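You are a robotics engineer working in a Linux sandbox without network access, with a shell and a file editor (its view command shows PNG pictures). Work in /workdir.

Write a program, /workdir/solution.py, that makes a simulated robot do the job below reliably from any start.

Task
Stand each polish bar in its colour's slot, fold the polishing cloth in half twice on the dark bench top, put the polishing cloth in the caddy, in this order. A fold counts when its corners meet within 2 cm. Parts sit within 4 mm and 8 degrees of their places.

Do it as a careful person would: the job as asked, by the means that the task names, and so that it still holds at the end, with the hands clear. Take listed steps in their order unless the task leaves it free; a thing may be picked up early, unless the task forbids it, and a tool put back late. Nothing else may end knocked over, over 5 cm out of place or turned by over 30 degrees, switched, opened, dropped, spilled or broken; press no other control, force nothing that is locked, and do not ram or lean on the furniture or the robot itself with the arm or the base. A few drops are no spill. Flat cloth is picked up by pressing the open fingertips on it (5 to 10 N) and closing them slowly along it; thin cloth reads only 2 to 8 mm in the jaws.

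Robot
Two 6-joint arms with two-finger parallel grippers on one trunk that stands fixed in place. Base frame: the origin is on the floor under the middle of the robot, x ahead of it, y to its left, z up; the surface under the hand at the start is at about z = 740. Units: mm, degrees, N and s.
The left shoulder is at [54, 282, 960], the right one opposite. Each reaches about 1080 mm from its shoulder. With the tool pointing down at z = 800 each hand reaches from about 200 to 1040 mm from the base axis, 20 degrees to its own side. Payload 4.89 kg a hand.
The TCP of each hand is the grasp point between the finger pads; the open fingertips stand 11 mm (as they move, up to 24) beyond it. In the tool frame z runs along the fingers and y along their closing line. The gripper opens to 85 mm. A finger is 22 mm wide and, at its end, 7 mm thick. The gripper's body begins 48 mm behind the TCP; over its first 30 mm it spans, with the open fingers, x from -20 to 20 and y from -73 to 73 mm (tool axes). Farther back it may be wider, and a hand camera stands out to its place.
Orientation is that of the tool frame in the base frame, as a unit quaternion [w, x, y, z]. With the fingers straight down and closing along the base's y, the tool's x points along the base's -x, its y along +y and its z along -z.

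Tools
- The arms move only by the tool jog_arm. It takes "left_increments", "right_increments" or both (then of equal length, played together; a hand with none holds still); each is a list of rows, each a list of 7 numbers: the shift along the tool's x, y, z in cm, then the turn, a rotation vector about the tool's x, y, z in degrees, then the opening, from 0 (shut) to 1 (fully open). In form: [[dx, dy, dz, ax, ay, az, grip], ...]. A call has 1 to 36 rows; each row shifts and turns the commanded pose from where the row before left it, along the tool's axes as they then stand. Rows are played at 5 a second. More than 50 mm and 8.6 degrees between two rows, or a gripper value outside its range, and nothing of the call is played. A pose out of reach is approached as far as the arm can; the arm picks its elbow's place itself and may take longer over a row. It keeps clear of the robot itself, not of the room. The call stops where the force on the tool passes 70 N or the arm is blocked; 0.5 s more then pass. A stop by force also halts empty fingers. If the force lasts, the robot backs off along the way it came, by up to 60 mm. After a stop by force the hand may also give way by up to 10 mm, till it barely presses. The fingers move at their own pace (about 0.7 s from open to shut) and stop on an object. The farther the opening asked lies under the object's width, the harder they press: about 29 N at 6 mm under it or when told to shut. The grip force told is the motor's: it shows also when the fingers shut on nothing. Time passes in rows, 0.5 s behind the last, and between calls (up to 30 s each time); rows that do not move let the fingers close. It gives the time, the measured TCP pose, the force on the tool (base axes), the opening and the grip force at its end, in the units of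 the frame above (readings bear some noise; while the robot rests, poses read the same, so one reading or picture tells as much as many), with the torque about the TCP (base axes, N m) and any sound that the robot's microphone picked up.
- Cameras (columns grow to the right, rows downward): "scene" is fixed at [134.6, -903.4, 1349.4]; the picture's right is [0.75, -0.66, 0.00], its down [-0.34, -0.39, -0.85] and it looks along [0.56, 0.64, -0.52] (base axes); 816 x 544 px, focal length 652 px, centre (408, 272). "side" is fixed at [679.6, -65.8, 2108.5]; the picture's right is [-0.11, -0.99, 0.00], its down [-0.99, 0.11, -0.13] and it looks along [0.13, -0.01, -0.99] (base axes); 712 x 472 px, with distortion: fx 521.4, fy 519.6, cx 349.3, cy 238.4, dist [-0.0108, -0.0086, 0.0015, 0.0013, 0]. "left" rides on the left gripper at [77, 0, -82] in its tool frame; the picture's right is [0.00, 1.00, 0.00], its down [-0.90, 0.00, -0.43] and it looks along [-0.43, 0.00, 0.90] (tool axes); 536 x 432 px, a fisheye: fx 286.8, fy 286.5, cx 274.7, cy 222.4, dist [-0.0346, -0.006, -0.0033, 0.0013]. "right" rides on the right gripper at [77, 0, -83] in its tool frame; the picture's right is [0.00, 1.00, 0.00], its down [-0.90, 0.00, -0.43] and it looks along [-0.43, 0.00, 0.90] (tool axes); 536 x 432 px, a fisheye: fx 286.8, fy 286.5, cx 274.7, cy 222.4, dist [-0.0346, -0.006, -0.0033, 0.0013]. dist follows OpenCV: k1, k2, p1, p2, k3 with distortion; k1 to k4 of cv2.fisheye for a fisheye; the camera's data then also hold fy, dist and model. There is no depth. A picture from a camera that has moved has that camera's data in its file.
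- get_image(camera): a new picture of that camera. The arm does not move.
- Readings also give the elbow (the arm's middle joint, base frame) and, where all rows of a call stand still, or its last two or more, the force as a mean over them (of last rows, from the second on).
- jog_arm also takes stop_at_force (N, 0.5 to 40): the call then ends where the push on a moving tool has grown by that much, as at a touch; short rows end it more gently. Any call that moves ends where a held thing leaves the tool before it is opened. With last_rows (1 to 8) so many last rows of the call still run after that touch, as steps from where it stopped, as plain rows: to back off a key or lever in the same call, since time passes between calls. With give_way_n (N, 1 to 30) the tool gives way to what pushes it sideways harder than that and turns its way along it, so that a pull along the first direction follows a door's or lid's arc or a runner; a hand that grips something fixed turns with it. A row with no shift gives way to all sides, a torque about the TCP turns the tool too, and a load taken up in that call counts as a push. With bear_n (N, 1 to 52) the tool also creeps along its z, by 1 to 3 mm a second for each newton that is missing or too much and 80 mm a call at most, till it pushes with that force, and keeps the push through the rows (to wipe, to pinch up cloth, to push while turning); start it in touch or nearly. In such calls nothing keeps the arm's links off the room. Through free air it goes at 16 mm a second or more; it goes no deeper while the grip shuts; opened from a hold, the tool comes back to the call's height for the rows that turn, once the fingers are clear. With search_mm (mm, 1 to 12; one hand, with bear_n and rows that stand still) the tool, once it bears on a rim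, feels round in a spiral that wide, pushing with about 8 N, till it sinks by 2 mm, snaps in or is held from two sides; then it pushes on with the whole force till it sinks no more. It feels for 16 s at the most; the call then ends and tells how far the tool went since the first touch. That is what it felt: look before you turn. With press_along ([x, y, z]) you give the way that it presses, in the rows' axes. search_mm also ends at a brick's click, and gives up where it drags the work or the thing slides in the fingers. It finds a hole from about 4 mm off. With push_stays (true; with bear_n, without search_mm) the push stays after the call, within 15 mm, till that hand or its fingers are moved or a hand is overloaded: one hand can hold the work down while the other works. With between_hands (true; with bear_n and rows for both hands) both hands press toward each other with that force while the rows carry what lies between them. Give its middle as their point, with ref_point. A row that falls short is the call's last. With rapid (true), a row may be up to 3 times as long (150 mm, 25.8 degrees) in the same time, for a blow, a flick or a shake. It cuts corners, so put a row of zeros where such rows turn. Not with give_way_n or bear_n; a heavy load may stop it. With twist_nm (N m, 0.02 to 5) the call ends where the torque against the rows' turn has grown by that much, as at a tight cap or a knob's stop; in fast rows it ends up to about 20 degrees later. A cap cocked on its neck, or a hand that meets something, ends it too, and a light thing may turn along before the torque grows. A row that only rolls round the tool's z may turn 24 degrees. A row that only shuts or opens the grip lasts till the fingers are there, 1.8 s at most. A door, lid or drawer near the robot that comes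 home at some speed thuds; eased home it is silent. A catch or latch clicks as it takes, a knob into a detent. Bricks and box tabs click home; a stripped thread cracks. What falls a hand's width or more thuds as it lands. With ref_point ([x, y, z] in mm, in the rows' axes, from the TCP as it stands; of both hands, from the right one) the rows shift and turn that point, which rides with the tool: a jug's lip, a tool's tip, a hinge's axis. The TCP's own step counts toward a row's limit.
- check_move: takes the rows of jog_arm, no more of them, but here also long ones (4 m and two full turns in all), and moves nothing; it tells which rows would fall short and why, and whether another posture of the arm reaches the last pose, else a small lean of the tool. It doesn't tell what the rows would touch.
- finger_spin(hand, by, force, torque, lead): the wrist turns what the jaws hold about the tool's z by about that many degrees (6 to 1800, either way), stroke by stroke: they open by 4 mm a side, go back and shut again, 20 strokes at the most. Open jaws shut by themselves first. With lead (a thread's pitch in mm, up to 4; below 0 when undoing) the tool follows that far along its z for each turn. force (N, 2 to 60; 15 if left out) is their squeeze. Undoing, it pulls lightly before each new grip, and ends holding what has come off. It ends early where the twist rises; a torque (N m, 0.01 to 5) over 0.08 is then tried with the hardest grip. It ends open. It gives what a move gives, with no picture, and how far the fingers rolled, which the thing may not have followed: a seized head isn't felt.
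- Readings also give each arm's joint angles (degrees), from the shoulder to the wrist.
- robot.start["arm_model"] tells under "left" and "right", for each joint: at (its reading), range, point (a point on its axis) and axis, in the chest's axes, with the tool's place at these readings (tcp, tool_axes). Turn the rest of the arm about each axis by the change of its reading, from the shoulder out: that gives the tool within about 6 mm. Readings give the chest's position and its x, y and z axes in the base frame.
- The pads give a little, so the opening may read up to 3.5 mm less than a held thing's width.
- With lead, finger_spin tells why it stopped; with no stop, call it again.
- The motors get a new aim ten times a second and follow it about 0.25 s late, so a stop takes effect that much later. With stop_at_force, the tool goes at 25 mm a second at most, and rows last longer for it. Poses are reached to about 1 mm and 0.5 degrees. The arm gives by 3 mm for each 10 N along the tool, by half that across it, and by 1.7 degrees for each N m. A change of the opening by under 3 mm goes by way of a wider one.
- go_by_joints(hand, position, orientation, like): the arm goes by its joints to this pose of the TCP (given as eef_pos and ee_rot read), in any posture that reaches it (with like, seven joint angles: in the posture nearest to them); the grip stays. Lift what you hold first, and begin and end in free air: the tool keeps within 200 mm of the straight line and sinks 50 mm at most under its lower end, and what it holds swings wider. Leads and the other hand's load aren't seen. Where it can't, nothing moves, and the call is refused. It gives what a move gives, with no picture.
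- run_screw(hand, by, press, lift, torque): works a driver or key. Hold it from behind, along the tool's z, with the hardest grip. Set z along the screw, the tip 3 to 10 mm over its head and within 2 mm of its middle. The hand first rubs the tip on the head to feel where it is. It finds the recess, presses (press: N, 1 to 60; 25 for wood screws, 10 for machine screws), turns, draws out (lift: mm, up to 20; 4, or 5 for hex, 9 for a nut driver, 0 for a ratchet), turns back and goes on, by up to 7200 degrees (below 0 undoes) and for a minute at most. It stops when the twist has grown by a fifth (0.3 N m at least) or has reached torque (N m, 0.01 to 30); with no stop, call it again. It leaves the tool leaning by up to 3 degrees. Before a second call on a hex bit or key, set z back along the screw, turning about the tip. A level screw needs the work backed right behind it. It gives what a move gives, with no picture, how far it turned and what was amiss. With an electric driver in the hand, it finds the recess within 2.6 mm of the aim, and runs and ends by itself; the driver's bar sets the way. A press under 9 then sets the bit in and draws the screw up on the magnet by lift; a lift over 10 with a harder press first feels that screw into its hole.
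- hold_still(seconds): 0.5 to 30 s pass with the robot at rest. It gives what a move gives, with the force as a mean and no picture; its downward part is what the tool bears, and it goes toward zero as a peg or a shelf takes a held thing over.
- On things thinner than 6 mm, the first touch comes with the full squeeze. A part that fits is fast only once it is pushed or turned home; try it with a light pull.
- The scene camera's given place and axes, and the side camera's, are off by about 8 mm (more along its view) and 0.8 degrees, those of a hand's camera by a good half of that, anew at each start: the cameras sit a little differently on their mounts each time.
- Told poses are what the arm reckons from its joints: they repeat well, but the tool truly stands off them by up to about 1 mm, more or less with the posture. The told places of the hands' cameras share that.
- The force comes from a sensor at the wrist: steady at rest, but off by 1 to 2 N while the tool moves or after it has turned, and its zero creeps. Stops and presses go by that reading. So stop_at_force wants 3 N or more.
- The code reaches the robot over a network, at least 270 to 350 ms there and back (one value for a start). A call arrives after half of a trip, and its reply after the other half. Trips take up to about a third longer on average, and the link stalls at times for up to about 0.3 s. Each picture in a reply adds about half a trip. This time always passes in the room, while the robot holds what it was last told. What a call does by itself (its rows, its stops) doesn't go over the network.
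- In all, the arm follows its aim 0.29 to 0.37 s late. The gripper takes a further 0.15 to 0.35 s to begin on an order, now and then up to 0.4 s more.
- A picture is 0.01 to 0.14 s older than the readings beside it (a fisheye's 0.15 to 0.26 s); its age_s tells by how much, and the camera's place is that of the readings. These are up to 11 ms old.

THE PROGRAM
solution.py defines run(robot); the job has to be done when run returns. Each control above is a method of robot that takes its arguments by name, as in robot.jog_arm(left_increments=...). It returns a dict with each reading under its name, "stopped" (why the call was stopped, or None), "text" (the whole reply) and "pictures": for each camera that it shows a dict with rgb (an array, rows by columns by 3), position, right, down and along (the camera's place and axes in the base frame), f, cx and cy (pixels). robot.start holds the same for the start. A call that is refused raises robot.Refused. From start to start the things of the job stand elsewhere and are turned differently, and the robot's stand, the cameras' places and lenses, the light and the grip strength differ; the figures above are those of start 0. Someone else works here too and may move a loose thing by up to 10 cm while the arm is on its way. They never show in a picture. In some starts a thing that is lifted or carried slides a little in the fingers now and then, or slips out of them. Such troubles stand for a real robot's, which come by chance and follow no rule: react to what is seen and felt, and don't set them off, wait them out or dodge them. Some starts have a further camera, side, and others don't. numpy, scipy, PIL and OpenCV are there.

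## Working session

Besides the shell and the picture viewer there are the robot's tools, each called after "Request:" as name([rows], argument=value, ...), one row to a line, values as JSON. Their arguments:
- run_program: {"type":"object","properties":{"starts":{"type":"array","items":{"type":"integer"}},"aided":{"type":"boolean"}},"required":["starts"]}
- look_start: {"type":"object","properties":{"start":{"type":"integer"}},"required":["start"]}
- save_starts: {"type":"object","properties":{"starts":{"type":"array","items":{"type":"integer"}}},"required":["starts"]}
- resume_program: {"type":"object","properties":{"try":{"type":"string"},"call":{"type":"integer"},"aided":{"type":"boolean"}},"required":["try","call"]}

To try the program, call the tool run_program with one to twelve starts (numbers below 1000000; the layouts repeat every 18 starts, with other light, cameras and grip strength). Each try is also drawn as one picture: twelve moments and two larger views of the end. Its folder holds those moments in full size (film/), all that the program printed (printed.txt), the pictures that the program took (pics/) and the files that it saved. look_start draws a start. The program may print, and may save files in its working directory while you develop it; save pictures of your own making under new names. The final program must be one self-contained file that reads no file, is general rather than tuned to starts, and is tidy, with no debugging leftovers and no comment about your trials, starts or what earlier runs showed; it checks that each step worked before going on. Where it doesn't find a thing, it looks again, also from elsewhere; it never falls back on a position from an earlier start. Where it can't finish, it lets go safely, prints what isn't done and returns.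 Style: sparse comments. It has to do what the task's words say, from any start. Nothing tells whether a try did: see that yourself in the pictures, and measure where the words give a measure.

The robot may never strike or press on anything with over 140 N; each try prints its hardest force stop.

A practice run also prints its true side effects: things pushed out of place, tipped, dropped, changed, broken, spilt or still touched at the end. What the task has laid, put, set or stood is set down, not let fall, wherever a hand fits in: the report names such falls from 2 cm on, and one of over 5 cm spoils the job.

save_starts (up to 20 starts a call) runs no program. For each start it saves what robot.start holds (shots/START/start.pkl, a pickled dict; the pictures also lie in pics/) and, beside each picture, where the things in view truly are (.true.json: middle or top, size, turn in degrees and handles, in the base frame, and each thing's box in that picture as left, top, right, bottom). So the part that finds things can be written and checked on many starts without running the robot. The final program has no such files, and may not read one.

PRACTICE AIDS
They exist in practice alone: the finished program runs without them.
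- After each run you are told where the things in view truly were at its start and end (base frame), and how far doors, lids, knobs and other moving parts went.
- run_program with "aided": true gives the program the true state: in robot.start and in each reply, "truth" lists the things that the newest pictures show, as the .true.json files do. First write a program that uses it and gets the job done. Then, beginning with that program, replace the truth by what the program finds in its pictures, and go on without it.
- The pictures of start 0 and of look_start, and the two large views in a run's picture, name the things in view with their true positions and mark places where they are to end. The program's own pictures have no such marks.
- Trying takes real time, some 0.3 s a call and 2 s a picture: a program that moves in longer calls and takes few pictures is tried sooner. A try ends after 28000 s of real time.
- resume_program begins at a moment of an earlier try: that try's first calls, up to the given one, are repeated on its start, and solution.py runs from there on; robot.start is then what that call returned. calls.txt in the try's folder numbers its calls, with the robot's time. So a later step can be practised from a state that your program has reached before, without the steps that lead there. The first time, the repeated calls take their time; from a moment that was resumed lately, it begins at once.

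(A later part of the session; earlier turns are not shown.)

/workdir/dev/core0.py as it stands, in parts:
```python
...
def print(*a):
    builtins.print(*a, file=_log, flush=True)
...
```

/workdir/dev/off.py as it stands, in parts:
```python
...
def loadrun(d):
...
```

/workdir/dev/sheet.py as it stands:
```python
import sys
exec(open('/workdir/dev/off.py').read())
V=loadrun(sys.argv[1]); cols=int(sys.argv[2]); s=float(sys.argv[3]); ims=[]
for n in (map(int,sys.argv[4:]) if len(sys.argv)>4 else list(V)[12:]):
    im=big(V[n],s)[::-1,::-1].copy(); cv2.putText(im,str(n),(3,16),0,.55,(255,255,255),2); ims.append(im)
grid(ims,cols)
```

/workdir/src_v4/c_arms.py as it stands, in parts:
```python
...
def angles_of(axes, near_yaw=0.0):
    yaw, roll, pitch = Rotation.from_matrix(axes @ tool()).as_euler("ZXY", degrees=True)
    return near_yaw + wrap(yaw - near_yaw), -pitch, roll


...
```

View /workdir/dev/t.png

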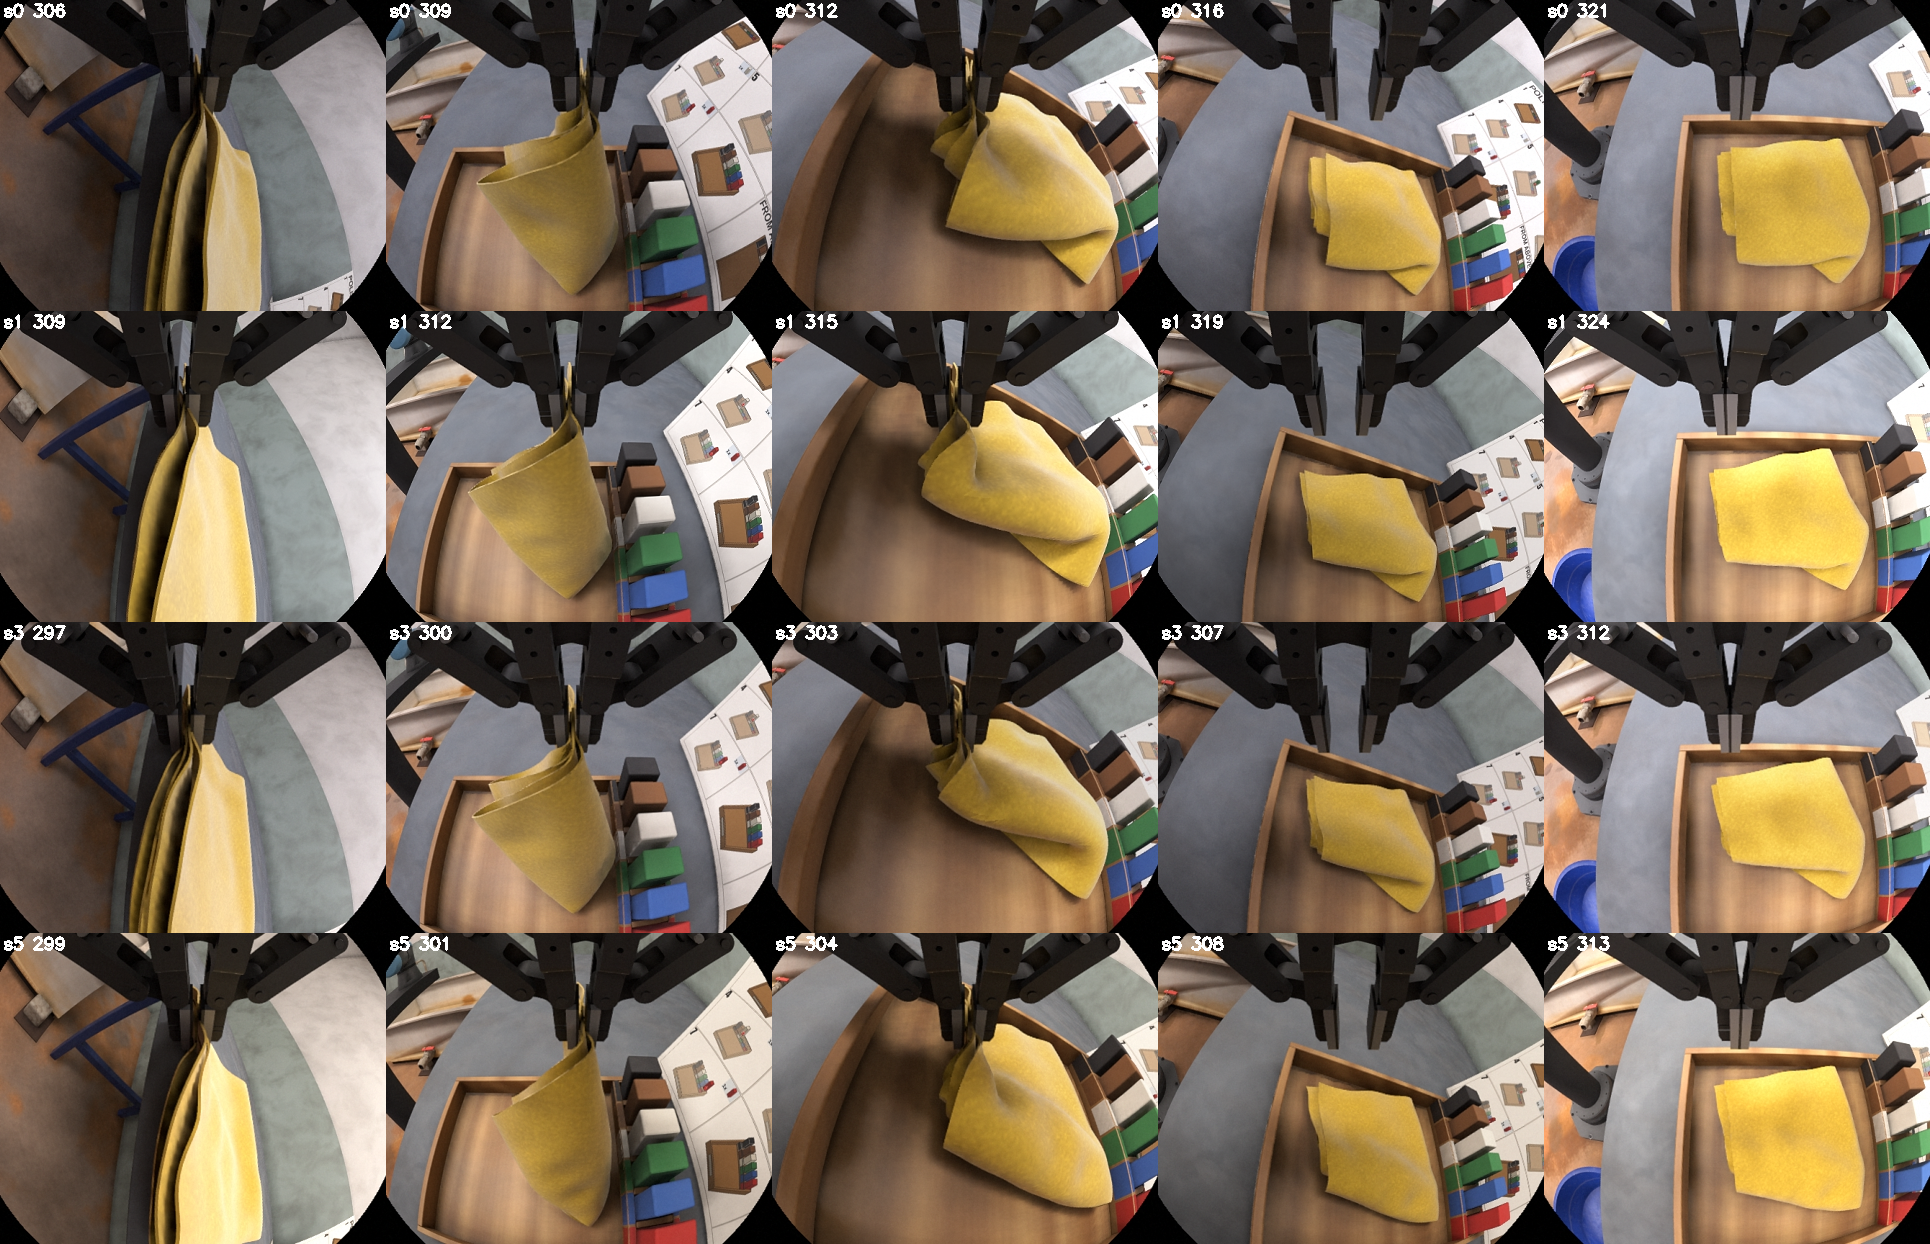

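```bash
cd /workdir && grep -v "^\[[0-9]*\] t=" runs/018_start7/log.txt | grep -v "] look" | cut -c1-200 | head -90; python dev/sheet.py runs/018_start7 4 0.8 2 3 5 6 8 9 11 12 14 15 17 18
```

```text
   # EDGE 646.50
   # ===== black
   # refit black[755.0, -264.0, 777.5] yaw81.5 q0.98 E[1.0, -0.0, 0.5],0.5,tilt0 black[754.9, -264.4, 777.5] yaw81.8 q0.98 E[0.9, -0.4, 0.5],0.8,tilt0
   # hold black[1005.6, -332.7, 865.9] yaw-0.1 q0.98 E[1.6, -0.7, 0.9],-0.1,tilt0 [-0.8, 0.4, 1.9]
   # hold black[1004.7, -332.7, 866.5] yaw-0.1 q0.90 E[0.7, -0.7, 1.5],-0.1,tilt0 [-0.0, 0.4, 1.0]
   # caddy wood[894.2, -421.1, 758.0] yaw-0.0 q0.87 E[0.2, -1.1, 0.0],-0.0,tilt0 wood[894.6, -420.9, 758.0] yaw-0.1 q0.85 E[0.6, -0.9, 0.0],-0.1,tilt0
   # short 26.62 -3
   # hold black[1003.4, -333.5, 842.6] yaw-0.1 q0.86 E[2.4, -0.5, -2.4],-0.1,tilt1 [0.4, 0.1, 1.1]
   # hold black[1002.8, -333.5, 843.7] yaw-0.1 q0.86 E[1.8, -0.5, -1.3],-0.1,tilt1 [0.7, 0.0, -0.2]
   # caddy wood[893.4, -421.1, 758.0] yaw-0.1 q0.86 E[-0.6, -1.1, 0.0],-0.1,tilt0 wood[894.2, -421.1, 758.0] yaw-0.0 q0.87 E[0.2, -1.1, 0.0],-0.0,tilt0
   # short -2.66 -3
   # in slot black[1001.1, -334.4, 786.3] yaw-0.1 q0.87 E[0.1, -1.4, 1.3],-0.1,tilt0
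   # black True
   # ===== brown
   # refit brown[850.1, 308.5, 777.5] yaw113.7 q0.97 E[0.1, 1.5, 0.5],-0.3,tilt0 brown[850.3, 307.8, 777.5] yaw114.9 q0.97 E[0.3, 0.8, 0.5],0.9,tilt0
   # hold brown[750.5, 309.7, 822.0] yaw45.4 q1.00 E[0.5, 0.7, 0.0],0.4,tilt0 [-0.5, 0.1, 0.5]
   # hold brown[750.5, 309.8, 821.4] yaw45.4 q0.98 E[0.5, 0.8, -0.6],0.4,tilt0 [-0.4, 0.1, 1.1]
   # refit brown[751.2, 309.0, 777.5] yaw45.0 q0.92 E[1.2, 0.0, 0.5],0.0,tilt0 brown[750.0, 310.0, 777.5] yaw45.0 q0.00 E[0.0, 1.0, 0.5],-0.0,tilt0
   # in slot brown[1003.8, -369.2, 793.8] yaw-0.1 q0.31 E[250.8, -678.2, 16.8],-44.1,tilt0
   # brown False
   # ===== white
   # refit white[702.4, -497.4, 777.5] yaw149.3 q0.91 E[0.4, 0.6, 0.5],3.3,tilt0 white[702.2, -498.3, 777.5] yaw146.4 q0.97 E[0.2, -0.3, 0.5],0.4,tilt0
   # in slot white[1000.9, -405.7, 785.5] yaw-0.1 q0.00 E[299.9, 90.3, 8.5],29.9,tilt0
   # refit white[702.3, -496.8, 777.5] yaw150.2 q1.00 E[1.3, -0.8, 0.5],0.2,tilt0 white[703.0, -497.2, 777.5] yaw153.4 q0.96 E[2.0, -1.2, 0.5],3.4,tilt0
   # hold white[1003.7, -403.5, 867.9] yaw179.6 q0.96 E[0.7, -0.5, 0.9],0.6,tilt1 [-0.6, 0.0, 0.5]
   # hold white[1003.2, -403.5, 867.6] yaw179.6 q0.92 E[0.2, -0.5, 0.6],0.6,tilt1 [-0.0, 0.0, 0.6]
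   # caddy wood[891.4, -421.8, 758.0] yaw0.4 q1.00 E[0.4, -0.8, 0.0],-0.6,tilt0 wood[893.4, -421.1, 758.0] yaw-0.1 q0.86 E[2.4, -0.1, 0.0],-1.1,tilt0
   # short 27.27 -3
   # hold white[1000.9, -403.2, 842.1] yaw-179.4 q0.84 E[0.9, -1.2, -1.9],0.6,tilt0 [0.4, 0.2, 1.7]
   # hold white[1001.3, -403.1, 842.4] yaw-179.4 q0.88 E[1.3, -1.1, -1.6],0.6,tilt0 [-0.0, 0.2, 1.5]
   # caddy wood[891.0, -421.7, 758.0] yaw0.4 q0.94 E[0.0, -0.7, 0.0],-0.6,tilt0 wood[891.4, -421.8, 758.0] yaw0.4 q1.00 E[0.4, -0.8, 0.0],-0.6,tilt0
   # short -1.65 -3
   # in slot white[999.4, -403.5, 786.9] yaw0.4 q0.98 E[0.4, -0.5, 1.9],0.4,tilt0
   # white True
   # ===== green
   # refit green[906.8, 99.7, 777.5] yaw154.3 q0.74 E[0.8, 0.7, 0.5],-0.7,tilt0 green[906.1, 98.5, 777.5] yaw154.0 q0.93 E[0.1, -0.5, 0.5],-1.0,tilt0
   # refit green[828.0, 97.8, 777.5] yaw144.4 q0.97 E[1.0, -0.2, 0.5],-0.6,tilt0 green[827.3, 99.2, 777.5] yaw142.7 q1.00 E[0.3, 1.2, 0.5],-2.3,tilt0
   # hold green[1001.4, -437.9, 865.4] yaw-179.6 q0.98 E[0.4, -0.9, 0.4],-0.6,tilt1 [0.2, 0.3, -0.5]
   # hold green[1000.5, -437.8, 863.4] yaw-179.6 q0.79 E[-0.5, -0.8, -1.6],-0.6,tilt1 [1.8, 0.4, 0.9]
   # caddy wood[888.8, -421.5, 758.0] yaw0.3 q0.97 E[-0.2, -0.5, 0.0],0.3,tilt0 wood[891.0, -421.7, 758.0] yaw0.4 q0.94 E[2.0, -0.7, 0.0],0.4,tilt0
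   # short 13.97 13.39
   # in slot green[998.5, -438.0, 785.6] yaw0.3 q0.84 E[0.5, -1.0, 0.6],1.3,tilt0
   # green True
   # ===== blue
   # refit blue[729.6, -134.5, 777.5] yaw88.7 q0.97 E[0.6, -0.5, 0.5],0.7,tilt0 blue[729.4, -134.3, 777.5] yaw88.8 q0.98 E[0.4, -0.3, 0.5],0.8,tilt0
   # hold blue[1000.9, -472.2, 864.3] yaw0.7 q0.80 E[0.9, -0.2, -0.7],-0.3,tilt1 [-0.9, 0.3, 1.5]
   # hold blue[999.5, -472.3, 866.4] yaw0.7 q0.90 E[-0.5, -0.3, 1.4],-0.3,tilt1 [-0.1, 0.3, -0.9]
   # caddy wood[889.5, -421.1, 758.0] yaw0.2 q0.97 E[1.5, -0.1, 0.0],0.2,tilt0 wood[888.8, -421.5, 758.0] yaw0.3 q0.97 E[0.8, -0.5, 0.0],0.3,tilt0
   # short 26.52 11.79
   # hold blue[998.3, -473.2, 845.6] yaw0.2 q0.88 E[0.3, -1.2, 0.6],0.2,tilt0 [0.2, 0.0, -3.1]
   # hold blue[997.2, -473.2, 846.3] yaw0.2 q0.92 E[-0.8, -1.2, 1.3],0.2,tilt0 [1.0, 0.0, -4.0]
   # caddy wood[889.8, -421.0, 758.0] yaw0.1 q0.97 E[1.8, -0.0, 0.0],0.1,tilt0 wood[889.5, -421.1, 758.0] yaw0.2 q0.97 E[1.5, -0.1, 0.0],0.2,tilt0
   # short 15.07 14.74
   # in slot blue[999.8, -472.8, 785.2] yaw0.1 q0.96 E[0.8, -0.8, 0.2],0.1,tilt0
   # blue True
   # ===== red
   # refit red[721.2, -48.8, 777.5] yaw169.1 q0.97 E[1.2, 0.2, 0.5],0.1,tilt0 red[721.2, -48.6, 777.5] yaw169.1 q0.98 E[1.2, 0.4, 0.5],0.1,tilt0
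   # in slot red[997.4, -507.3, 813.0] yaw0.1 q0.19 E[91.4, -73.3, 47.0],1.1,tilt90
   # refit red[906.9, -434.4, 766.0] yaw-1.2 q0.99 E[0.9, -0.4, 0.0],-0.2,tilt90 red[906.6, -434.2, 766.0] yaw-1.4 q1.00 E[0.6, -0.2, 0.0],-0.4,tilt90
   # hold red[749.8, -226.7, 819.5] yaw90.5 q0.69 E[0.8, 0.3, -2.5],-0.5,tilt3 [-1.7, 0.5, 4.4]
   # hold red[749.9, -228.1, 822.2] yaw90.5 q1.00 E[0.9, -1.1, 0.2],-0.5,tilt3 [0.3, 0.6, 2.0]
   # refit red[750.5, -228.7, 777.5] yaw90.1 q0.99 E[0.5, 0.3, 0.5],0.1,tilt0 red[750.0, -230.0, 777.5] yaw90.0 q0.00 E[0.0, -1.0, 0.5],0.0,tilt0
   # refit red[750.2, -228.5, 777.5] yaw89.8 q0.00 E[0.2, 0.5, 0.5],-0.2,tilt0 red[750.2, -228.5, 777.5] yaw89.8 q1.00 E[0.2, 0.5, 0.5],-0.2,tilt0
   # red False
   # BARS DONE 272
   # Traceback (most recent call last):
  File "solution.py", line 1472, in run
    main(Spy(robot))
    ~~~~^^^^^^^^^^^^
  File "solution.py", line 1528, in main
    Cloth(bench).pack()
    ~~~~~~~~~~~~~~~~~^^
  File "solution.py", line 1406, in pack
    self.spread()
    ~~~~~~~~~~~^^
  File "solution.py", line 1286, in spread
    shape = self.look([hand])
  File "solution.py", line 1166, in look
    self.search()
    ~~~~~~~~~~~^^
  File "solution.py", line 1159, in search
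    raise Failure("the cloth was not found")
<run_path>.Failure: the cloth was not found
```

View /workdir/dev/t.png

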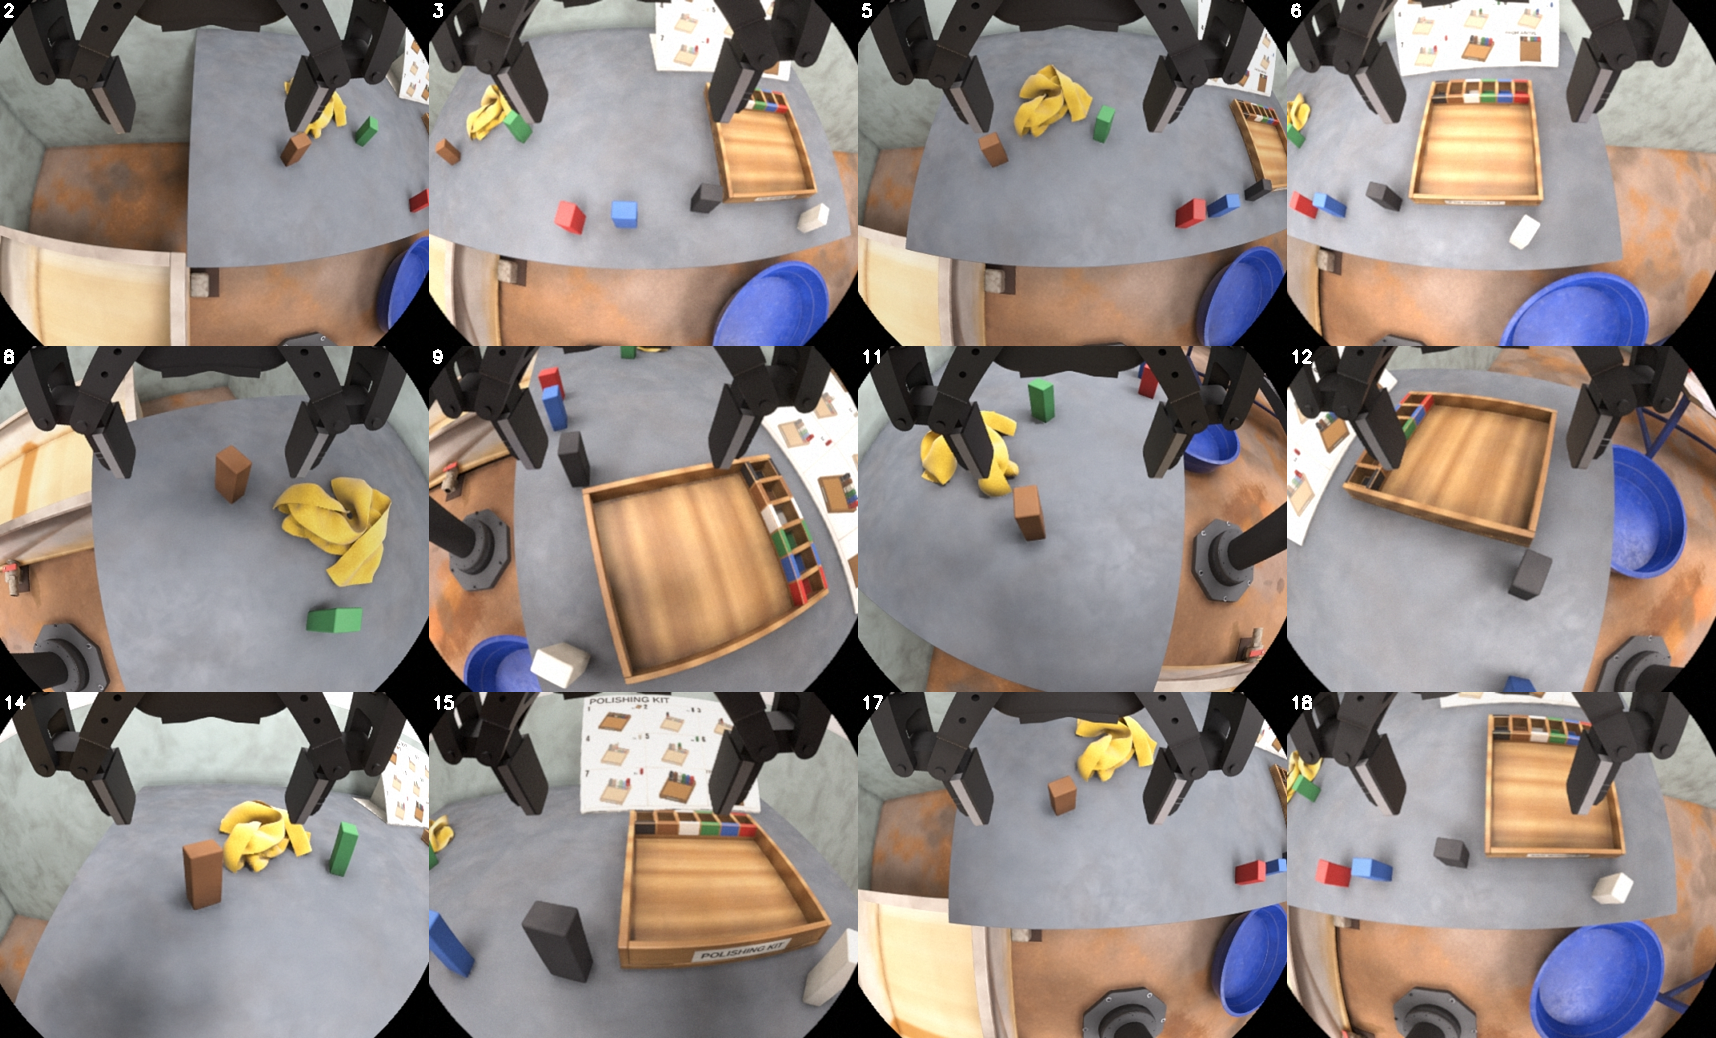

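```bash
cd /workdir && sed -n '/===== brown/,/===== white/p' runs/018_start7/log.txt | cut -c1-190 | sed 's/look \(left\|right\).*/look \1/'; echo; sed -n '/===== red/,$p' runs/018_start7/log.txt | cut -c1-170 | sed 's/look \(left\|right\).*/look \1/' | head -90
```

```text
   # ===== brown
[37] t=70/119 l n=8 p=[850.4,308.4,882.2] F=[-0.2,-0.1,0.1] w=70.4 gf=0.0  
[38] look left
   # refit brown[850.1, 308.5, 777.5] yaw113.7 q0.97 E[0.1, 1.5, 0.5],-0.3,tilt0 brown[850.3, 307.8, 777.5] yaw114.9 q0.97 E[0.3, 0.8, 0.5],0.9,tilt0
[39] t=72/122 l n=3 p=[850.1,308.1,847.7] F=[0.4,0.0,0.1] w=52.4 gf=0.0  
[40] t=75/124 l n=6 p=[849.6,308.4,822.1] F=[-0.1,-0.3,0.0] w=52.4 gf=0.2 {'stop_at_force': 8} 
[41] t=77/126 l n=1 p=[849.8,308.5,822.4] F=[-0.2,-0.2,-0.1] w=36.0 gf=24.3  
[42] t=78/129 l n=4 p=[849.6,308.7,881.9] F=[0.0,0.1,-1.7] w=36.0 gf=24.3  
[43] t=82/134 l n=14 p=[750.2,310.1,867.2] F=[-0.9,-0.1,0.2] w=36.0 gf=24.5  
[44] look left
   # hold brown[750.5, 309.7, 822.0] yaw45.4 q1.00 E[0.5, 0.7, 0.0],0.4,tilt0 [-0.5, 0.1, 0.5]
   # hold brown[750.5, 309.8, 821.4] yaw45.4 q0.98 E[0.5, 0.8, -0.6],0.4,tilt0 [-0.4, 0.1, 1.1]
[45] t=84/139 l n=3 p=[749.7,310.4,832.6] F=[-0.4,0.2,0.5] w=36.0 gf=24.6  
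[46] t=86/141 l n=3 p=[750.1,310.2,822.6] F=[-0.7,-0.4,0.0] w=36.0 gf=24.2 {'stop_at_force': 5} stopped in row 3 (left hand): the force on the tool changed by as much
[47] t=88/143 l n=1 p=[750.1,310.2,822.6] F=[-0.5,-0.1,-0.2] w=52.4 gf=0.0  
[48] t=89/145 l n=3 p=[750.0,310.1,847.7] F=[-0.4,-0.3,-0.5] w=52.4 gf=0.1  
[49] t=90/146 l n=2 p=[750.0,310.2,925.2] F=[-0.2,-0.5,-1.2] w=52.4 gf=0.1  
[50] t=96/151 l n=20 p=[559.6,481.4,999.1] F=[-0.6,-0.6,-0.5] w=52.4 gf=0.1  
[50] t=96/151 r n=20 p=[745.0,304.9,880.6] F=[-0.3,0.1,1.6] w=70.4 gf=0.1  
[51] look right
   # refit brown[751.2, 309.0, 777.5] yaw45.0 q0.92 E[1.2, 0.0, 0.5],0.0,tilt0 brown[750.0, 310.0, 777.5] yaw45.0 q0.00 E[0.0, 1.0, 0.5],-0.0,tilt0
[52] t=98/155 r n=3 p=[746.6,305.1,846.6] F=[-0.3,-0.3,1.8] w=42.0 gf=0.1  
[53] t=100/156 r n=6 p=[746.9,304.5,820.7] F=[-0.2,-0.1,-1.2] w=42.0 gf=0.0 {'stop_at_force': 8} 
[54] t=102/158 r n=1 p=[746.8,304.6,820.7] F=[-0.8,0.0,-0.3] w=26.0 gf=24.9  
[55] t=105/161 r n=4 p=[747.1,304.7,881.1] F=[0.0,0.1,0.1] w=0.0 gf=20.3  stopped in row 4 (right hand): the held thing left the tool; the comma
[56] t=111/168 r n=26 p=[997.7,-368.7,908.6] F=[-0.5,0.1,-1.6] w=0.0 gf=19.0  
[57] look right
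   # in slot brown[1003.8, -369.2, 793.8] yaw-0.1 q0.31 E[250.8, -678.2, 16.8],-44.1,tilt0
[58] t=114/173 r n=8 p=[924.0,-327.9,959.7] F=[-0.7,0.0,-4.1] w=85.3 gf=0.0  
[59] look right
[60] t=117/177 r n=10 p=[927.6,-418.3,959.8] F=[-0.9,0.1,-1.9] w=85.3 gf=0.1  
[61] look right
[62] t=121/183 l n=11 p=[719.8,469.0,1049.6] F=[0.1,-0.5,-0.9] w=85.3 gf=0.1  
[62] t=121/183 r n=11 p=[719.5,-149.8,1050.8] F=[-1.3,-0.1,-3.9] w=85.3 gf=0.2  
[63] look left
[64] look right
[65] t=125/189 l n=10 p=[719.0,169.6,1049.4] F=[-0.3,0.4,-0.8] w=85.3 gf=0.0  
[65] t=125/189 r n=10 p=[719.2,-450.3,1049.2] F=[-1.0,0.7,-3.0] w=85.3 gf=0.1  
[66] look left
[67] look right
[68] t=129/196 l n=12 p=[799.7,230.4,930.0] F=[0.4,-0.2,-1.7] w=85.3 gf=0.0  
[68] t=129/196 r n=12 p=[800.4,-390.5,930.1] F=[-1.1,-0.7,0.6] w=85.3 gf=0.1  
[69] look left
[70] look right
[71] t=135/205 l n=21 p=[800.4,329.9,929.6] F=[-0.8,0.1,0.3] w=85.3 gf=0.2  
[71] t=135/205 r n=21 p=[800.4,-289.3,930.0] F=[-1.8,0.4,-6.2] w=85.3 gf=0.1  
[72] look left
[73] look right
[74] t=140/212 l n=16 p=[759.6,299.8,900.5] F=[0.1,-1.0,-1.6] w=85.3 gf=0.1  
[74] t=140/212 r n=16 p=[758.9,-320.3,900.2] F=[-0.8,0.3,-1.9] w=85.3 gf=0.1  
[75] look left
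[76] look right
[77] t=143/217 l n=8 p=[740.6,300.6,1000.0] F=[-0.3,0.1,-0.6] w=85.3 gf=0.0  
[77] t=143/217 r n=8 p=[740.3,-320.4,1000.2] F=[-2.0,0.2,-4.1] w=85.3 gf=0.1  
[78] look left
[79] look right
   # brown False
   # ===== white

   # ===== red
[153] t=281/405 r n=16 p=[716.5,-48.2,882.7] F=[-0.3,0.4,-0.7] w=70.0 gf=0.1  
[154] look right
   # refit red[721.2, -48.8, 777.5] yaw169.1 q0.97 E[1.2, 0.2, 0.5],0.1,tilt0 red[721.2, -48.6, 777.5] yaw169.1 q0.98 E[1.2, 0.4, 0.5],0.1,tilt0
[155] t=283/408 r n=3 p=[717.8,-48.6,847.7] F=[-0.1,0.7,-0.5] w=42.0 gf=0.1  
[156] t=285/410 r n=6 p=[717.6,-48.0,823.1] F=[0.1,-1.3,-1.1] w=42.0 gf=0.1 {'stop_at_force': 8} 
[157] t=287/412 r n=1 p=[717.6,-48.1,823.0] F=[0.3,-0.7,0.2] w=26.0 gf=24.8  
[158] t=288/414 r n=4 p=[717.6,-48.0,881.5] F=[0.4,0.3,-2.2] w=26.0 gf=24.9  
[159] t=294/421 r n=20 p=[996.5,-507.4,910.8] F=[0.5,0.3,-0.3] w=0.0 gf=17.4  stopped in row 20 (right hand): the held thing left the tool; the comm
[160] look right
   # in slot red[997.4, -507.3, 813.0] yaw0.1 q0.19 E[91.4, -73.3, 47.0],1.1,tilt90
[161] t=296/424 r n=8 p=[926.6,-455.2,960.8] F=[0.1,-0.3,-2.4] w=85.3 gf=0.0  
[162] look right
[163] t=300/430 r n=10 p=[918.9,-544.7,960.3] F=[-0.2,-0.2,0.6] w=85.3 gf=0.0  
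[164] look right
[165] t=303/434 r n=9 p=[890.6,-434.4,867.5] F=[0.2,-0.4,0.9] w=70.4 gf=0.1  
[166] look right
   # refit red[906.9, -434.4, 766.0] yaw-1.2 q0.99 E[0.9, -0.4, 0.0],-0.2,tilt90 red[906.6, -434.2, 766.0] yaw-1.4 q1.00 E[0.6, -0.2, 0.0],-0.4,tilt90
[167] t=305/437 r n=3 p=[891.2,-434.4,821.3] F=[0.1,0.0,1.0] w=42.4 gf=0.0  
[168] t=308/439 r n=9 p=[890.4,-434.1,777.3] F=[0.9,-0.6,0.1] w=42.4 gf=0.1 {'stop_at_force': 8} 
[169] t=310/441 r n=1 p=[890.3,-434.2,777.3] F=[0.4,-0.8,-0.2] w=26.0 gf=24.6  
[170] t=312/443 r n=5 p=[891.5,-434.0,867.6] F=[0.6,-0.1,-1.4] w=26.0 gf=25.1  
[171] t=319/451 r n=30 p=[749.4,-241.7,838.5] F=[-1.7,-0.4,-5.5] w=26.0 gf=24.6  
[172] look right
   # hold red[749.8, -226.7, 819.5] yaw90.5 q0.69 E[0.8, 0.3, -2.5],-0.5,tilt3 [-1.7, 0.5, 4.4]
   # hold red[749.9, -228.1, 822.2] yaw90.5 q1.00 E[0.9, -1.1, 0.2],-0.5,tilt3 [0.3, 0.6, 2.0]
[173] t=321/455 r n=3 p=[749.0,-242.5,803.6] F=[-1.1,0.4,-5.0] w=26.0 gf=25.2  
[174] t=323/457 r n=3 p=[750.2,-242.8,794.4] F=[-0.3,0.1,0.0] w=26.0 gf=24.7 {'stop_at_force': 5} stopped in row 3 (right hand): the force on the tool changed by as muc
[175] t=324/459 r n=1 p=[748.8,-243.0,794.2] F=[-0.7,0.0,-0.1] w=42.4 gf=0.0  
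[176] t=326/460 r n=3 p=[749.3,-243.3,819.5] F=[-1.0,-0.3,-0.3] w=42.4 gf=0.1  
[177] t=327/461 r n=3 p=[748.8,-243.4,924.9] F=[-0.5,-0.5,-0.5] w=42.4 gf=0.1  
[178] t=335/466 r n=36 p=[750.3,-233.4,882.5] F=[1.4,-0.3,6.6] w=70.4 gf=0.1  
[179] look right
   # refit red[750.5, -228.7, 777.5] yaw90.1 q0.99 E[0.5, 0.3, 0.5],0.1,tilt0 red[750.0, -230.0, 777.5] yaw90.0 q0.00 E[0.0, -1.0, 0.5],0.0,tilt0
[180] t=339/471 r n=24 p=[750.7,-231.6,882.4] F=[1.6,-1.5,7.9] w=62.9 gf=0.1  
[181] t=341/472 r n=24 p=[750.3,-230.5,882.5] F=[1.5,-1.6,7.3] w=54.7 gf=0.0  
[182] t=342/474 r n=34 p=[750.3,-230.5,882.5] F=[0.2,0.1,0.4] w=42.0 gf=0.1 {'stop_at_force': 8} 
[183] t=344/476 r n=1 p=[750.3,-230.7,882.6] F=[0.4,0.8,0.1] w=0.0 gf=20.5  
[184] t=346/477 r n=1 p=[750.3,-230.7,882.6] F=[0.9,1.0,-0.1] w=42.4 gf=0.0  
[185] t=347/478 r n=34 p=[751.0,-229.8,882.7] F=[0.3,0.8,-0.6] w=42.4 gf=0.1  
[186] t=349/480 r n=27 p=[663.5,-251.3,906.2] F=[0.0,1.0,-0.6] w=42.4 gf=0.1  
[187] look right
[188] t=351/484 r n=35 p=[596.0,-267.0,914.8] F=[-0.5,0.0,-0.4] w=84.8 gf=0.0  
[189] look right
[190] t=353/487 r n=21 p=[548.2,-278.2,917.9] F=[0.2,0.7,0.1] w=84.8 gf=0.0  
[191] t=355/489 r n=20 p=[547.5,-277.8,917.7] F=[0.1,1.0,-0.1] w=77.6 gf=0.0  
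[192] look right
   # refit red[750.2, -228.5, 777.5] yaw89.8 q0.00 E[0.2, 0.5, 0.5],-0.2,tilt0 red[750.2, -228.5, 777.5] yaw89.8 q1.00 E[0.2, 0.5, 0.5],-0.2,tilt0
[193] t=357/492 r n=28 p=[509.1,-288.0,919.1] F=[0.7,0.8,0.5] w=70.8 gf=0.1  
[194] look right
[195] t=359/496 r n=36 p=[470.9,-295.8,921.3] F=[0.7,0.5,-0.2] w=85.3 gf=0.0  
[196] look right
[197] t=361/500 l n=31 p=[560.6,479.5,999.7] F=[0.4,0.5,-1.0] w=85.3 gf=0.0  
[197] t=361/500 r n=31 p=[441.5,-302.3,921.8] F=[-0.5,0.4,0.1] w=85.3 gf=0.0  
[198] look left
[199] look right
[200] t=363/505 l n=31 p=[560.5,479.9,999.7] F=[0.4,0.8,-0.7] w=85.3 gf=0.0  
[200] t=363/505 r n=31 p=[413.7,-309.2,922.6] F=[0.1,0.7,-0.3] w=85.3 gf=0.1  
[201] look left
[202] look right
[203] t=365/509 l n=20 p=[560.4,479.5,999.8] F=[0.5,0.5,-0.6] w=85.3 gf=0.0  
[203] t=365/509 r n=20 p=[393.7,-313.4,922.6] F=[-0.5,0.6,-0.3] w=85.3 gf=0.2  
[204] t=366/510 l n=20 p=[562.4,470.0,997.4] F=[0.5,0.3,-0.6] w=85.3 gf=0.1  
[204] t=366/510 r n=20 p=[393.4,-312.5,922.6] F=[0.4,1.1,-0.3] w=85.3 gf=0.1  
[205] look left
[206] look right
[207] t=368/515 l n=22 p=[562.2,470.2,997.7] F=[-0.1,0.3,-0.8] w=85.3 gf=0.0  
[207] t=368/515 r n=22 p=[374.7,-317.2,923.4] F=[0.0,1.0,-0.3] w=85.3 gf=0.0  
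[208] look left
[209] look right
[210] t=370/519 l n=31 p=[562.2,470.2,997.6] F=[0.5,0.6,-1.4] w=85.3 gf=0.1  
[210] t=370/519 r n=31 p=[355.4,-320.6,923.2] F=[0.3,0.9,0.4] w=85.3 gf=0.0  
[211] look left
[212] look right
[213] t=372/525 l n=33 p=[562.3,470.1,997.6] F=[0.5,0.4,-1.0] w=85.3 gf=0.1  
[213] t=372/525 r n=33 p=[336.8,-324.8,923.0] F=[-0.1,0.4,-0.6] w=85.3 gf=0.0  
[214] look left
[215] look right
[216] t=374/530 l n=31 p=[562.3,470.2,997.6] F=[0.7,0.9,-0.7] w=85.3 gf=0.0  
[216] t=374/530 r n=31 p=[326.5,-327.1,923.2] F=[-0.1,0.8,-0.1] w=85.3 gf=0.0  
[217] look left
[218] look right
[219] t=376/535 l n=31 p=[562.3,470.3,997.6] F=[0.3,0.0,-0.9] w=85.3 gf=0.0  
[219] t=376/535 r n=31 p=[317.2,-328.9,923.2] F=[-0.1,1.2,-0.5] w=85.3 gf=0.1  
[220] look left
[221] look right
[222] t=378/541 l n=21 p=[562.3,470.3,997.6] F=[0.3,0.2,-0.6] w=85.3 gf=0.0  
[222] t=378/541 r n=21 p=[307.9,-330.8,923.7] F=[-0.2,1.7,-0.1] w=85.3 gf=0.1  
[223] t=380/542 l n=20 p=[564.8,458.6,995.2] F=[0.1,1.0,-0.7] w=85.3 gf=0.0  
[223] t=380/542 r n=20 p=[308.0,-330.6,923.6] F=[0.0,1.2,-0.7] w=85.3 gf=0.1  
```

```bash
cd /workdir && cat src/b_fit.py
```

```text
# ---------------------------------------------------------------- rigid things

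class Box:
    """A rigid thing with the edges by which it is fitted to pictures."""

    def __init__(self, name, size, centre, axes, spacing, rounding=0.0):
        self.name, self.size, self.centre, self.axes = name, size, np.array(centre, float), axes
        self.rounding, self.quality, self.frame = rounding, 0.0, np.eye(3)
        self.edges = []
        for k in range(3):
            i, j = (k + 1) % 3, (k + 2) % 3
            for a, b in itertools.product((-1, 1), repeat=2):
                n, m = a * np.eye(3)[i], b * np.eye(3)[j]
                self.add_edge((n + m) * size / 2, np.eye(3)[k] * size, spacing, n, m)

    def add_edge(self, middle, span, spacing, face, other_face):
        count = max(int(np.linalg.norm(span) / spacing), 3)
        for t in (np.arange(count) + 0.5) / count - 0.5:
            self.edges.append([middle + 0.88 * t * span, unit(span), face, other_face])

    @property
    def yaw(self):
        return bearing(self.axes[:, 0])

    def world(self, local):
        return self.centre + np.asarray(local, float) @ self.axes.T

    def local(self, points):
        return (np.asarray(points, float) - self.centre) @ self.axes

    def corners(self):
        return self.world(box_points(*[(-s / 2, s / 2) for s in self.size]))

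    def gap(self, points):
        return np.linalg.norm(np.maximum(np.abs(self.local(points)) - self.size / 2, 0), axis=-1)

    def hides(self, eye, points):
        start, half = self.local(eye), self.size / 2 + 1.0
        run = self.local(points) - start
        run[np.abs(run) < 1e-6] = 1e-6
        t0, t1 = (-half - start) / run, (half - start) / run
        enter, leave = np.minimum(t0, t1).max(-1), np.maximum(t0, t1).min(-1)
        return (enter < leave) & (enter < 0.985) & (leave > 0)

    def moved(self, change):
        return self.centre + self.frame @ change[:3], turn(self.frame @ change[3:]) @ self.axes


def make_bar(name, centre, axes):
    return Box(name, BAR, centre, axes, 3.5, BAR_ROUNDING)


def make_caddy(xy, yaw):
    caddy = Box("wood", CADDY, at(xy, BENCH + CADDY[2] / 2), turn(yaw * UP), 9)
    openings = [((TRAY_X, 0), TRAY, 12)] + [((SLOT_X, y), SLOT, 6) for y in SLOT_YS]
    for middle, size, spacing in openings:
        for k, side in itertools.product((0, 1), (-1, 1)):
            offset = np.eye(3)[k] * side * size[k] / 2
            caddy.add_edge(at(middle, CADDY[2] / 2) + offset, np.eye(3)[1 - k] * size[1 - k], spacing, UP, UP)
    return caddy


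def visible_edges(view, box, others, outline_only=False):
    """Points on the box's edges that the view shows: (model points, pixels, outward normals, on outline)."""
    local, along, face, other_face = np.moveaxis(np.array(box.edges), 1, 0)
    sight = unit(box.local(view.position) - local)
    facing = np.stack([(sight * face).sum(1), (sight * other_face).sum(1)])
    outline = (facing.max(0) > 0.08) & (facing.min(0) < -0.03)
    keep = outline.copy() if outline_only else outline | (facing.min(0) > 0.12)
    bulge = unit(face * np.abs(facing[1])[:, None] + other_face * np.abs(facing[0])[:, None])
    local = local + box.rounding * (bulge - face - other_face)
    points = box.world(local)
    pixels = view.project(points)
    normal = unit(view.project(box.world(local + along)) - pixels)[:, ::-1] * [1, -1]
    inward = view.project(box.world(local - face - other_face)) - pixels
    normal *= np.where((inward * normal).sum(1) > 0, -1, 1)[:, None]
    keep &= view.sees(pixels) & (np.linalg.norm(points - view.position, axis=1) < 620)
    for other in others:
        if other is not box and not (other.name == "wood" and lies_in_tray(box, other)):
            keep &= ~other.hides(view.position, points)
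    return local[keep], pixels[keep], normal[keep], outline[keep]


def edge_marks(view, box, others, reach, by_likeness):
    """Where the picture shows the box's edges: (model points, picture normals, offsets, found, on outline)."""
    edges = visible_edges(view, box, others, by_likeness)
    steps = np.arange(-reach - 1.5, reach + 1.6, 0.5)
    line = edges[1][:, None] + edges[2][:, None] * steps[:, None]
    keep = view.sees(line).all(1)
    local, pixels, normal, outline, line = (part[keep] for part in (*edges, line))
    if by_likeness:
        profile = view.sample(view.likeness(box.name), line)
        strength, floor = profile[:, :-4] - profile[:, 4:], 0.15
    else:
        profile = view.sample(view.colour, line)
        strength, floor = np.linalg.norm(profile[:, :-2] - profile[:, 2:], axis=-1)[:, 1:-1], 4.0
    steps = steps[2:-2]
    best = (strength * np.exp(-0.5 * (steps / (1.2 * reach)) ** 2))[:, 1:-1].argmax(1) + 1
    before, peak, after = (strength[np.arange(len(best)), best + d] for d in (-1, 0, 1))
    shift = np.clip(0.5 * (after - before) / np.maximum(2 * peak - before - after, 1e-6), -1, 1)
    found = (peak > floor) & (np.abs(shift) < 1)
    return local, normal, (pixels * normal).sum(1) + steps[best] + 0.5 * shift, found, outline


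def snap(view, box, others, changes):
    """Applies that one of the changes which lays the box's edges best on the picture's."""
    local, _, normal, _ = visible_edges(view, box, others)
    if len(local):
        poses = [box.moved(change) for change in changes]
        pixels = view.project([centre + local @ axes.T for centre, axes in poses])
        step = view.sample(view.colour, pixels + 1.5 * normal) - view.sample(view.colour, pixels - 1.5 * normal)
        score = (np.minimum(np.linalg.norm(step, axis=-1), 35) * view.sees(pixels)).mean(1)
        box.centre, box.axes = poses[score.argmax()]


def lies_in_tray(box, caddy):
    return bool((np.abs(caddy.local(box.centre)[:2] - (TRAY_X, 0)) < TRAY / 2).all())


STANDING = np.array([30, 30, 0, 0, 0, 30.0])
LOOSE = np.array([15, 15, 15, 15, 15, 15.0])
ROUGH = ((10, True), (5, True), (2.5, False), (1.5, False))
FINE = ((3, False), (1.5, False))


def fit_boxes(views, boxes, others=(), stages=ROUGH, freedom=STANDING, errors=None):
    """Moves the boxes onto their edges in the views; with errors, also corrects the cameras' mounts."""
    free = np.flatnonzero(freedom)
    spread = np.concatenate([np.tile([5, 5, 5, 0.5, 0.5, 0.5], 2 * (errors is not None)), np.tile(freedom[free], len(boxes))])
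    first = 12 * (errors is not None)
    for reach, by_likeness in stages:
        marks = []
        for view in views:
            parts = [edge_marks(view, box, [*boxes, *others], reach, by_likeness) for box in boxes]
            owner = np.concatenate([np.full(p[3].sum(), k) for k, p in enumerate(parts)])
            marks.append((view, owner, *(np.concatenate([p[i][p[3]] for p in parts]) for i in range(3))))

        def poses(x):
            changes = np.zeros((len(boxes), 6))
            changes[:, free] = x[first:].reshape(len(boxes), -1)
            return [box.moved(change) for box, change in zip(boxes, changes)]

        def residuals(x):
            centres, axes = map(np.array, zip(*poses(x)))
            out = [0.3 * x / spread]
            for view, owner, local, normal, offset in marks:
                pose = view.corrected(x[:12].reshape(2, 6)[HANDS.index(view.hand)]) if first else None
                points = centres[owner] + np.einsum("nij,nj->ni", axes[owner], local)
                out.append((view.project(points, pose) * normal).sum(1) - offset)
            return np.concatenate(out)

        x = np.zeros(len(spread))
        if first:
            x[:12] = np.concatenate([errors[hand] for hand in HANDS])
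        x = least_squares(residuals, x, loss="cauchy", f_scale=0.3 * reach, max_nfev=12, x_scale=spread, ftol=1e-4).x
        for box, pose in zip(boxes, poses(x)):
            box.centre, box.axes = pose
        if first:
            errors.update(zip(HANDS, x[:12].reshape(2, 6)))
            for view in views:
                view.correct(errors[view.hand])
    for box in boxes:
        box.quality = fit_quality(views, box, [*boxes, *others])


def fit_quality(views, box, others):
    """Share of the visible outline that lies on an edge, times how well the colour inside agrees."""
    hits, inside = [], []
    for view in views:
        local, normal, offset, found, outline = edge_marks(view, box, others, 2.5, False)
        if outline.any():
            miss = np.abs((view.project(box.world(local)) * normal).sum(1) - offset)
            hits.append((found & (miss < 1.3))[outline])
            inset = local[outline] - 4 * np.sign(local[outline]) * (np.abs(local[outline]) > box.size / 2 - 2.5)
            inside.append(view.sample(view.likeness(box.name), view.project(box.world(inset))))
    if sum(map(len, hits)) < 12:
        return 0.0
    return float(np.concatenate(hits).mean() * min(1, np.concatenate(inside).mean() / 0.55))


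def agreement(views, name, points, others=()):
    """Mean likeness over the views of points shaped (..., samples, 3); nearer views count more."""
    total, weights = 0.0, 0.0
    for view in views:
        pixels = view.project(points)
        weight = view.sees(pixels) * np.minimum(1, (300 / np.linalg.norm(points - view.position, axis=-1)) ** 3)
        for other in others:
            weight = weight * ~other.hides(view.position, points)
        total = total + (weight * view.sample(view.likeness(name), pixels)).sum(-1)
        weights = weights + weight.sum(-1)
    return total / (weights + 0.08 * points.shape[-2])


def within_cloth(views, points, others=()):
    """Whether every view of a point shows cloth there."""
    seen, inside = np.zeros(points.shape[:-1], int), np.ones(points.shape[:-1], bool)
    for view in views:
        pixels = view.project(points)
        sees = view.sees(pixels)
        for other in others:
            sees &= ~other.hides(view.position, points)
        seen += sees
        inside &= ~sees | (view.sample(view.likeness("cloth"), pixels) > 0.5)
    return inside & (seen > 0)


def peaks(score, count, radius):
    tops = np.argwhere((score == ndimage.maximum_filter(score, radius)) & (score > 0.12))
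    return sorted(map(tuple, tops), key=lambda cell: -score[cell])[:count]


RESTS = (np.eye(3), turn([0, 90, 0]), turn([90, 0, 0]))


def find_bar(views, name, others, near=None, rests=RESTS[:1]):
    """The bar of this colour, standing or in one of the other rests, or None."""
    plan = Plan((570, -720), (1150, 680), 6) if near is None else Plan(near[:2] - 150, near[:2] + 150, 5)
    caddy = next((box for box in others if box.name == "wood"), None)
    bars = [box for box in others if box is not caddy]
    results = []
    for rest in rests:
        height = np.abs(rest[2]) @ BAR
        levels = BENCH + height * np.array([0.95, 0.8, 0.55, 0.3])
        score = agreement(views, name, np.stack([plan.points(z) for z in levels], -2))
        score -= ndimage.uniform_filter(score, int(130 / plan.step))
        for cell in peaks(score, 3, int(40 / plan.step)):
            bar = make_bar(name, at(plan.xy[cell], BENCH + height / 2), rest)
            if caddy and caddy.gap(at(bar.centre, BENCH + 10)) == 0:
                bar.centre[2] += CADDY_FLOOR
            shifts = box_points(np.arange(-16, 17, 4), np.arange(-16, 17, 4), [0]) * (1 if rest is RESTS[0] else 1.5)
            inner = box_points(*[np.linspace(3 - s / 2, s / 2 - 3, 3) for s in BAR]) @ rest.T
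            turns = np.array([turn(a * UP) for a in range(0, 180, 12)])
            points = bar.centre + shifts[:, None, None] + np.einsum("aij,nj->ani", turns, inner)
            fits = ndimage.uniform_filter1d(agreement(views, name, points), 2, axis=1, mode="wrap")
            i, a = np.unravel_index(fits.argmax(), fits.shape)
            bar.centre, bar.axes = bar.centre + shifts[i], turns[a] @ rest
            if all(dist(bar.centre, other.centre) > 20 for other in bars):
                bar.quality = fits.max()
                results.append((bar, fits.max() * score[cell]))
    return [bar for bar, _ in sorted(results, key=lambda r: -r[1])]


def find_caddy(views):
    """The caddy and the colours of its slots, in the order of SLOT_YS."""
    plan = Plan((520, -800), (1300, 760), 6)
    wood = agreement(views, "wood", plan.points(BENCH + 22)[..., None, :]).astype(np.float32)
    bench = agreement(views, "bench", plan.points(BENCH + 22)[..., None, :]).astype(np.float32)
    grid = (np.indices((65, 65)).transpose(1, 2, 0) - 32) * plan.step
    best = (-np.inf, None, None)
    for yaw in range(0, 180, 5):
        beyond = (np.abs(grid @ turn(yaw * UP)[:2, :2]) - CADDY[:2] / 2).max(-1)
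        inner, ring = (beyond < 0).astype(np.float32), ((beyond > 8) & (beyond < 30)).astype(np.float32)
        score = cv2.filter2D(wood - bench, -1, inner / inner.sum()) + cv2.filter2D(bench - wood, -1, ring / ring.sum())
        best = max(best, (score.max(), yaw, np.unravel_index(score.argmax(), score.shape)), key=lambda b: b[0])
    if best[0] < 0.7:
        return None
    choices = [make_caddy(plan.xy[best[2]], best[1] + flip) for flip in (0, 180)]
    fit_boxes(views, choices[:1], stages=ROUGH[:2])
    choices[1].centre, choices[1].axes = choices[0].moved(np.array([0, 0, 0, 0, 0, 180.0]))
    band = box_points(np.arange(80, 137, 4), np.arange(-104, 105, 4), [12])
    return max(choices, key=lambda c: sum(agreement(views, name, c.world(band)) for name in ("green", "blue", "red")))


def slot_colours(views, caddy):
    marks = box_points((86.5, 133), (-9, 0, 9), [CADDY[2] / 2])
    points = caddy.world(marks + np.outer(SLOT_YS, [0, 1, 0])[:, None])
    votes = np.array([agreement(views, name, points) for name in COLOURS])
    names, slots = linear_sum_assignment(-votes)
    return {COLOURS[n]: SLOT_YS[s] for n, s in zip(names, slots)}


def refit_bar(views, bar, others, turns=(0, 30, 60, 90, 120, 150)):
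    """The best of several fits that begin at different turns."""
    fits = [make_bar(bar.name, bar.centre, turn(a * UP) @ bar.axes) for a in turns]
    for fit in fits:
        fit_boxes(views, [fit], others)
        if fit.quality > 0.9:
            break
    return max(fits, key=lambda fit: fit.quality)
```

```bash
cd /workdir && sed -n 168,190p runs/018_start7/calls.txt | cut -c1-400; ls runs/018_start7 | head -20; cat > dev/t15.py <<'EOF'
exec(open('/workdir/dev/off.py').read())
V=loadrun('runs/018_start7')
for n,v in V.items():
    if 160<n<200: print(n,v.hand,v.tcp.round(),np.round(angles_of(v.axes)))
EOF
python dev/t15.py
```

```text
168 307.9 s jog_arm
169 310.0 s jog_arm
170 311.9 s jog_arm
171 318.8 s jog_arm
172 319.1 s get_image
173 320.9 s jog_arm
174 322.6 s jog_arm
175 324.1 s jog_arm
176 325.6 s jog_arm
177 327.0 s jog_arm
178 335.1 s jog_arm
179 335.4 s get_image
180 338.9 s jog_arm
181 340.6 s jog_arm
182 342.2 s jog_arm
183 344.5 s jog_arm
184 346.2 s jog_arm
185 347.3 s jog_arm
186 348.8 s jog_arm
187 349.1 s get_image
188 351.1 s jog_arm
189 351.4 s get_image
190 353.0 s jog_arm
calls.txt
film
film.png
log.txt
pics
printed.txt
solution.py
state.pkl
views.pkl
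162 right [ 927. -455.  961.] [-35.   5.   0.]
164 right [ 919. -545.  960.] [24.  5.  0.]
166 right [ 891. -434.  868.] [-1. 25. -0.]
172 right [ 749. -242.  838.] [-89. -65.   0.]
179 right [ 750. -233.  882.] [90. 14. -0.]
187 right [ 664. -251.  906.] [179.  14.   1.]
189 right [ 596. -267.  915.] [178.  14.   2.]
192 right [ 548. -278.  918.] [178.  14.   3.]
194 right [ 509. -288.  919.] [177.  14.   3.]
196 right [ 471. -296.  921.] [177.  14.   4.]
198 left [ 561.  480. 1000.] [5. 0. 0.]
199 right [ 442. -302.  922.] [176.  14.   4.]
```

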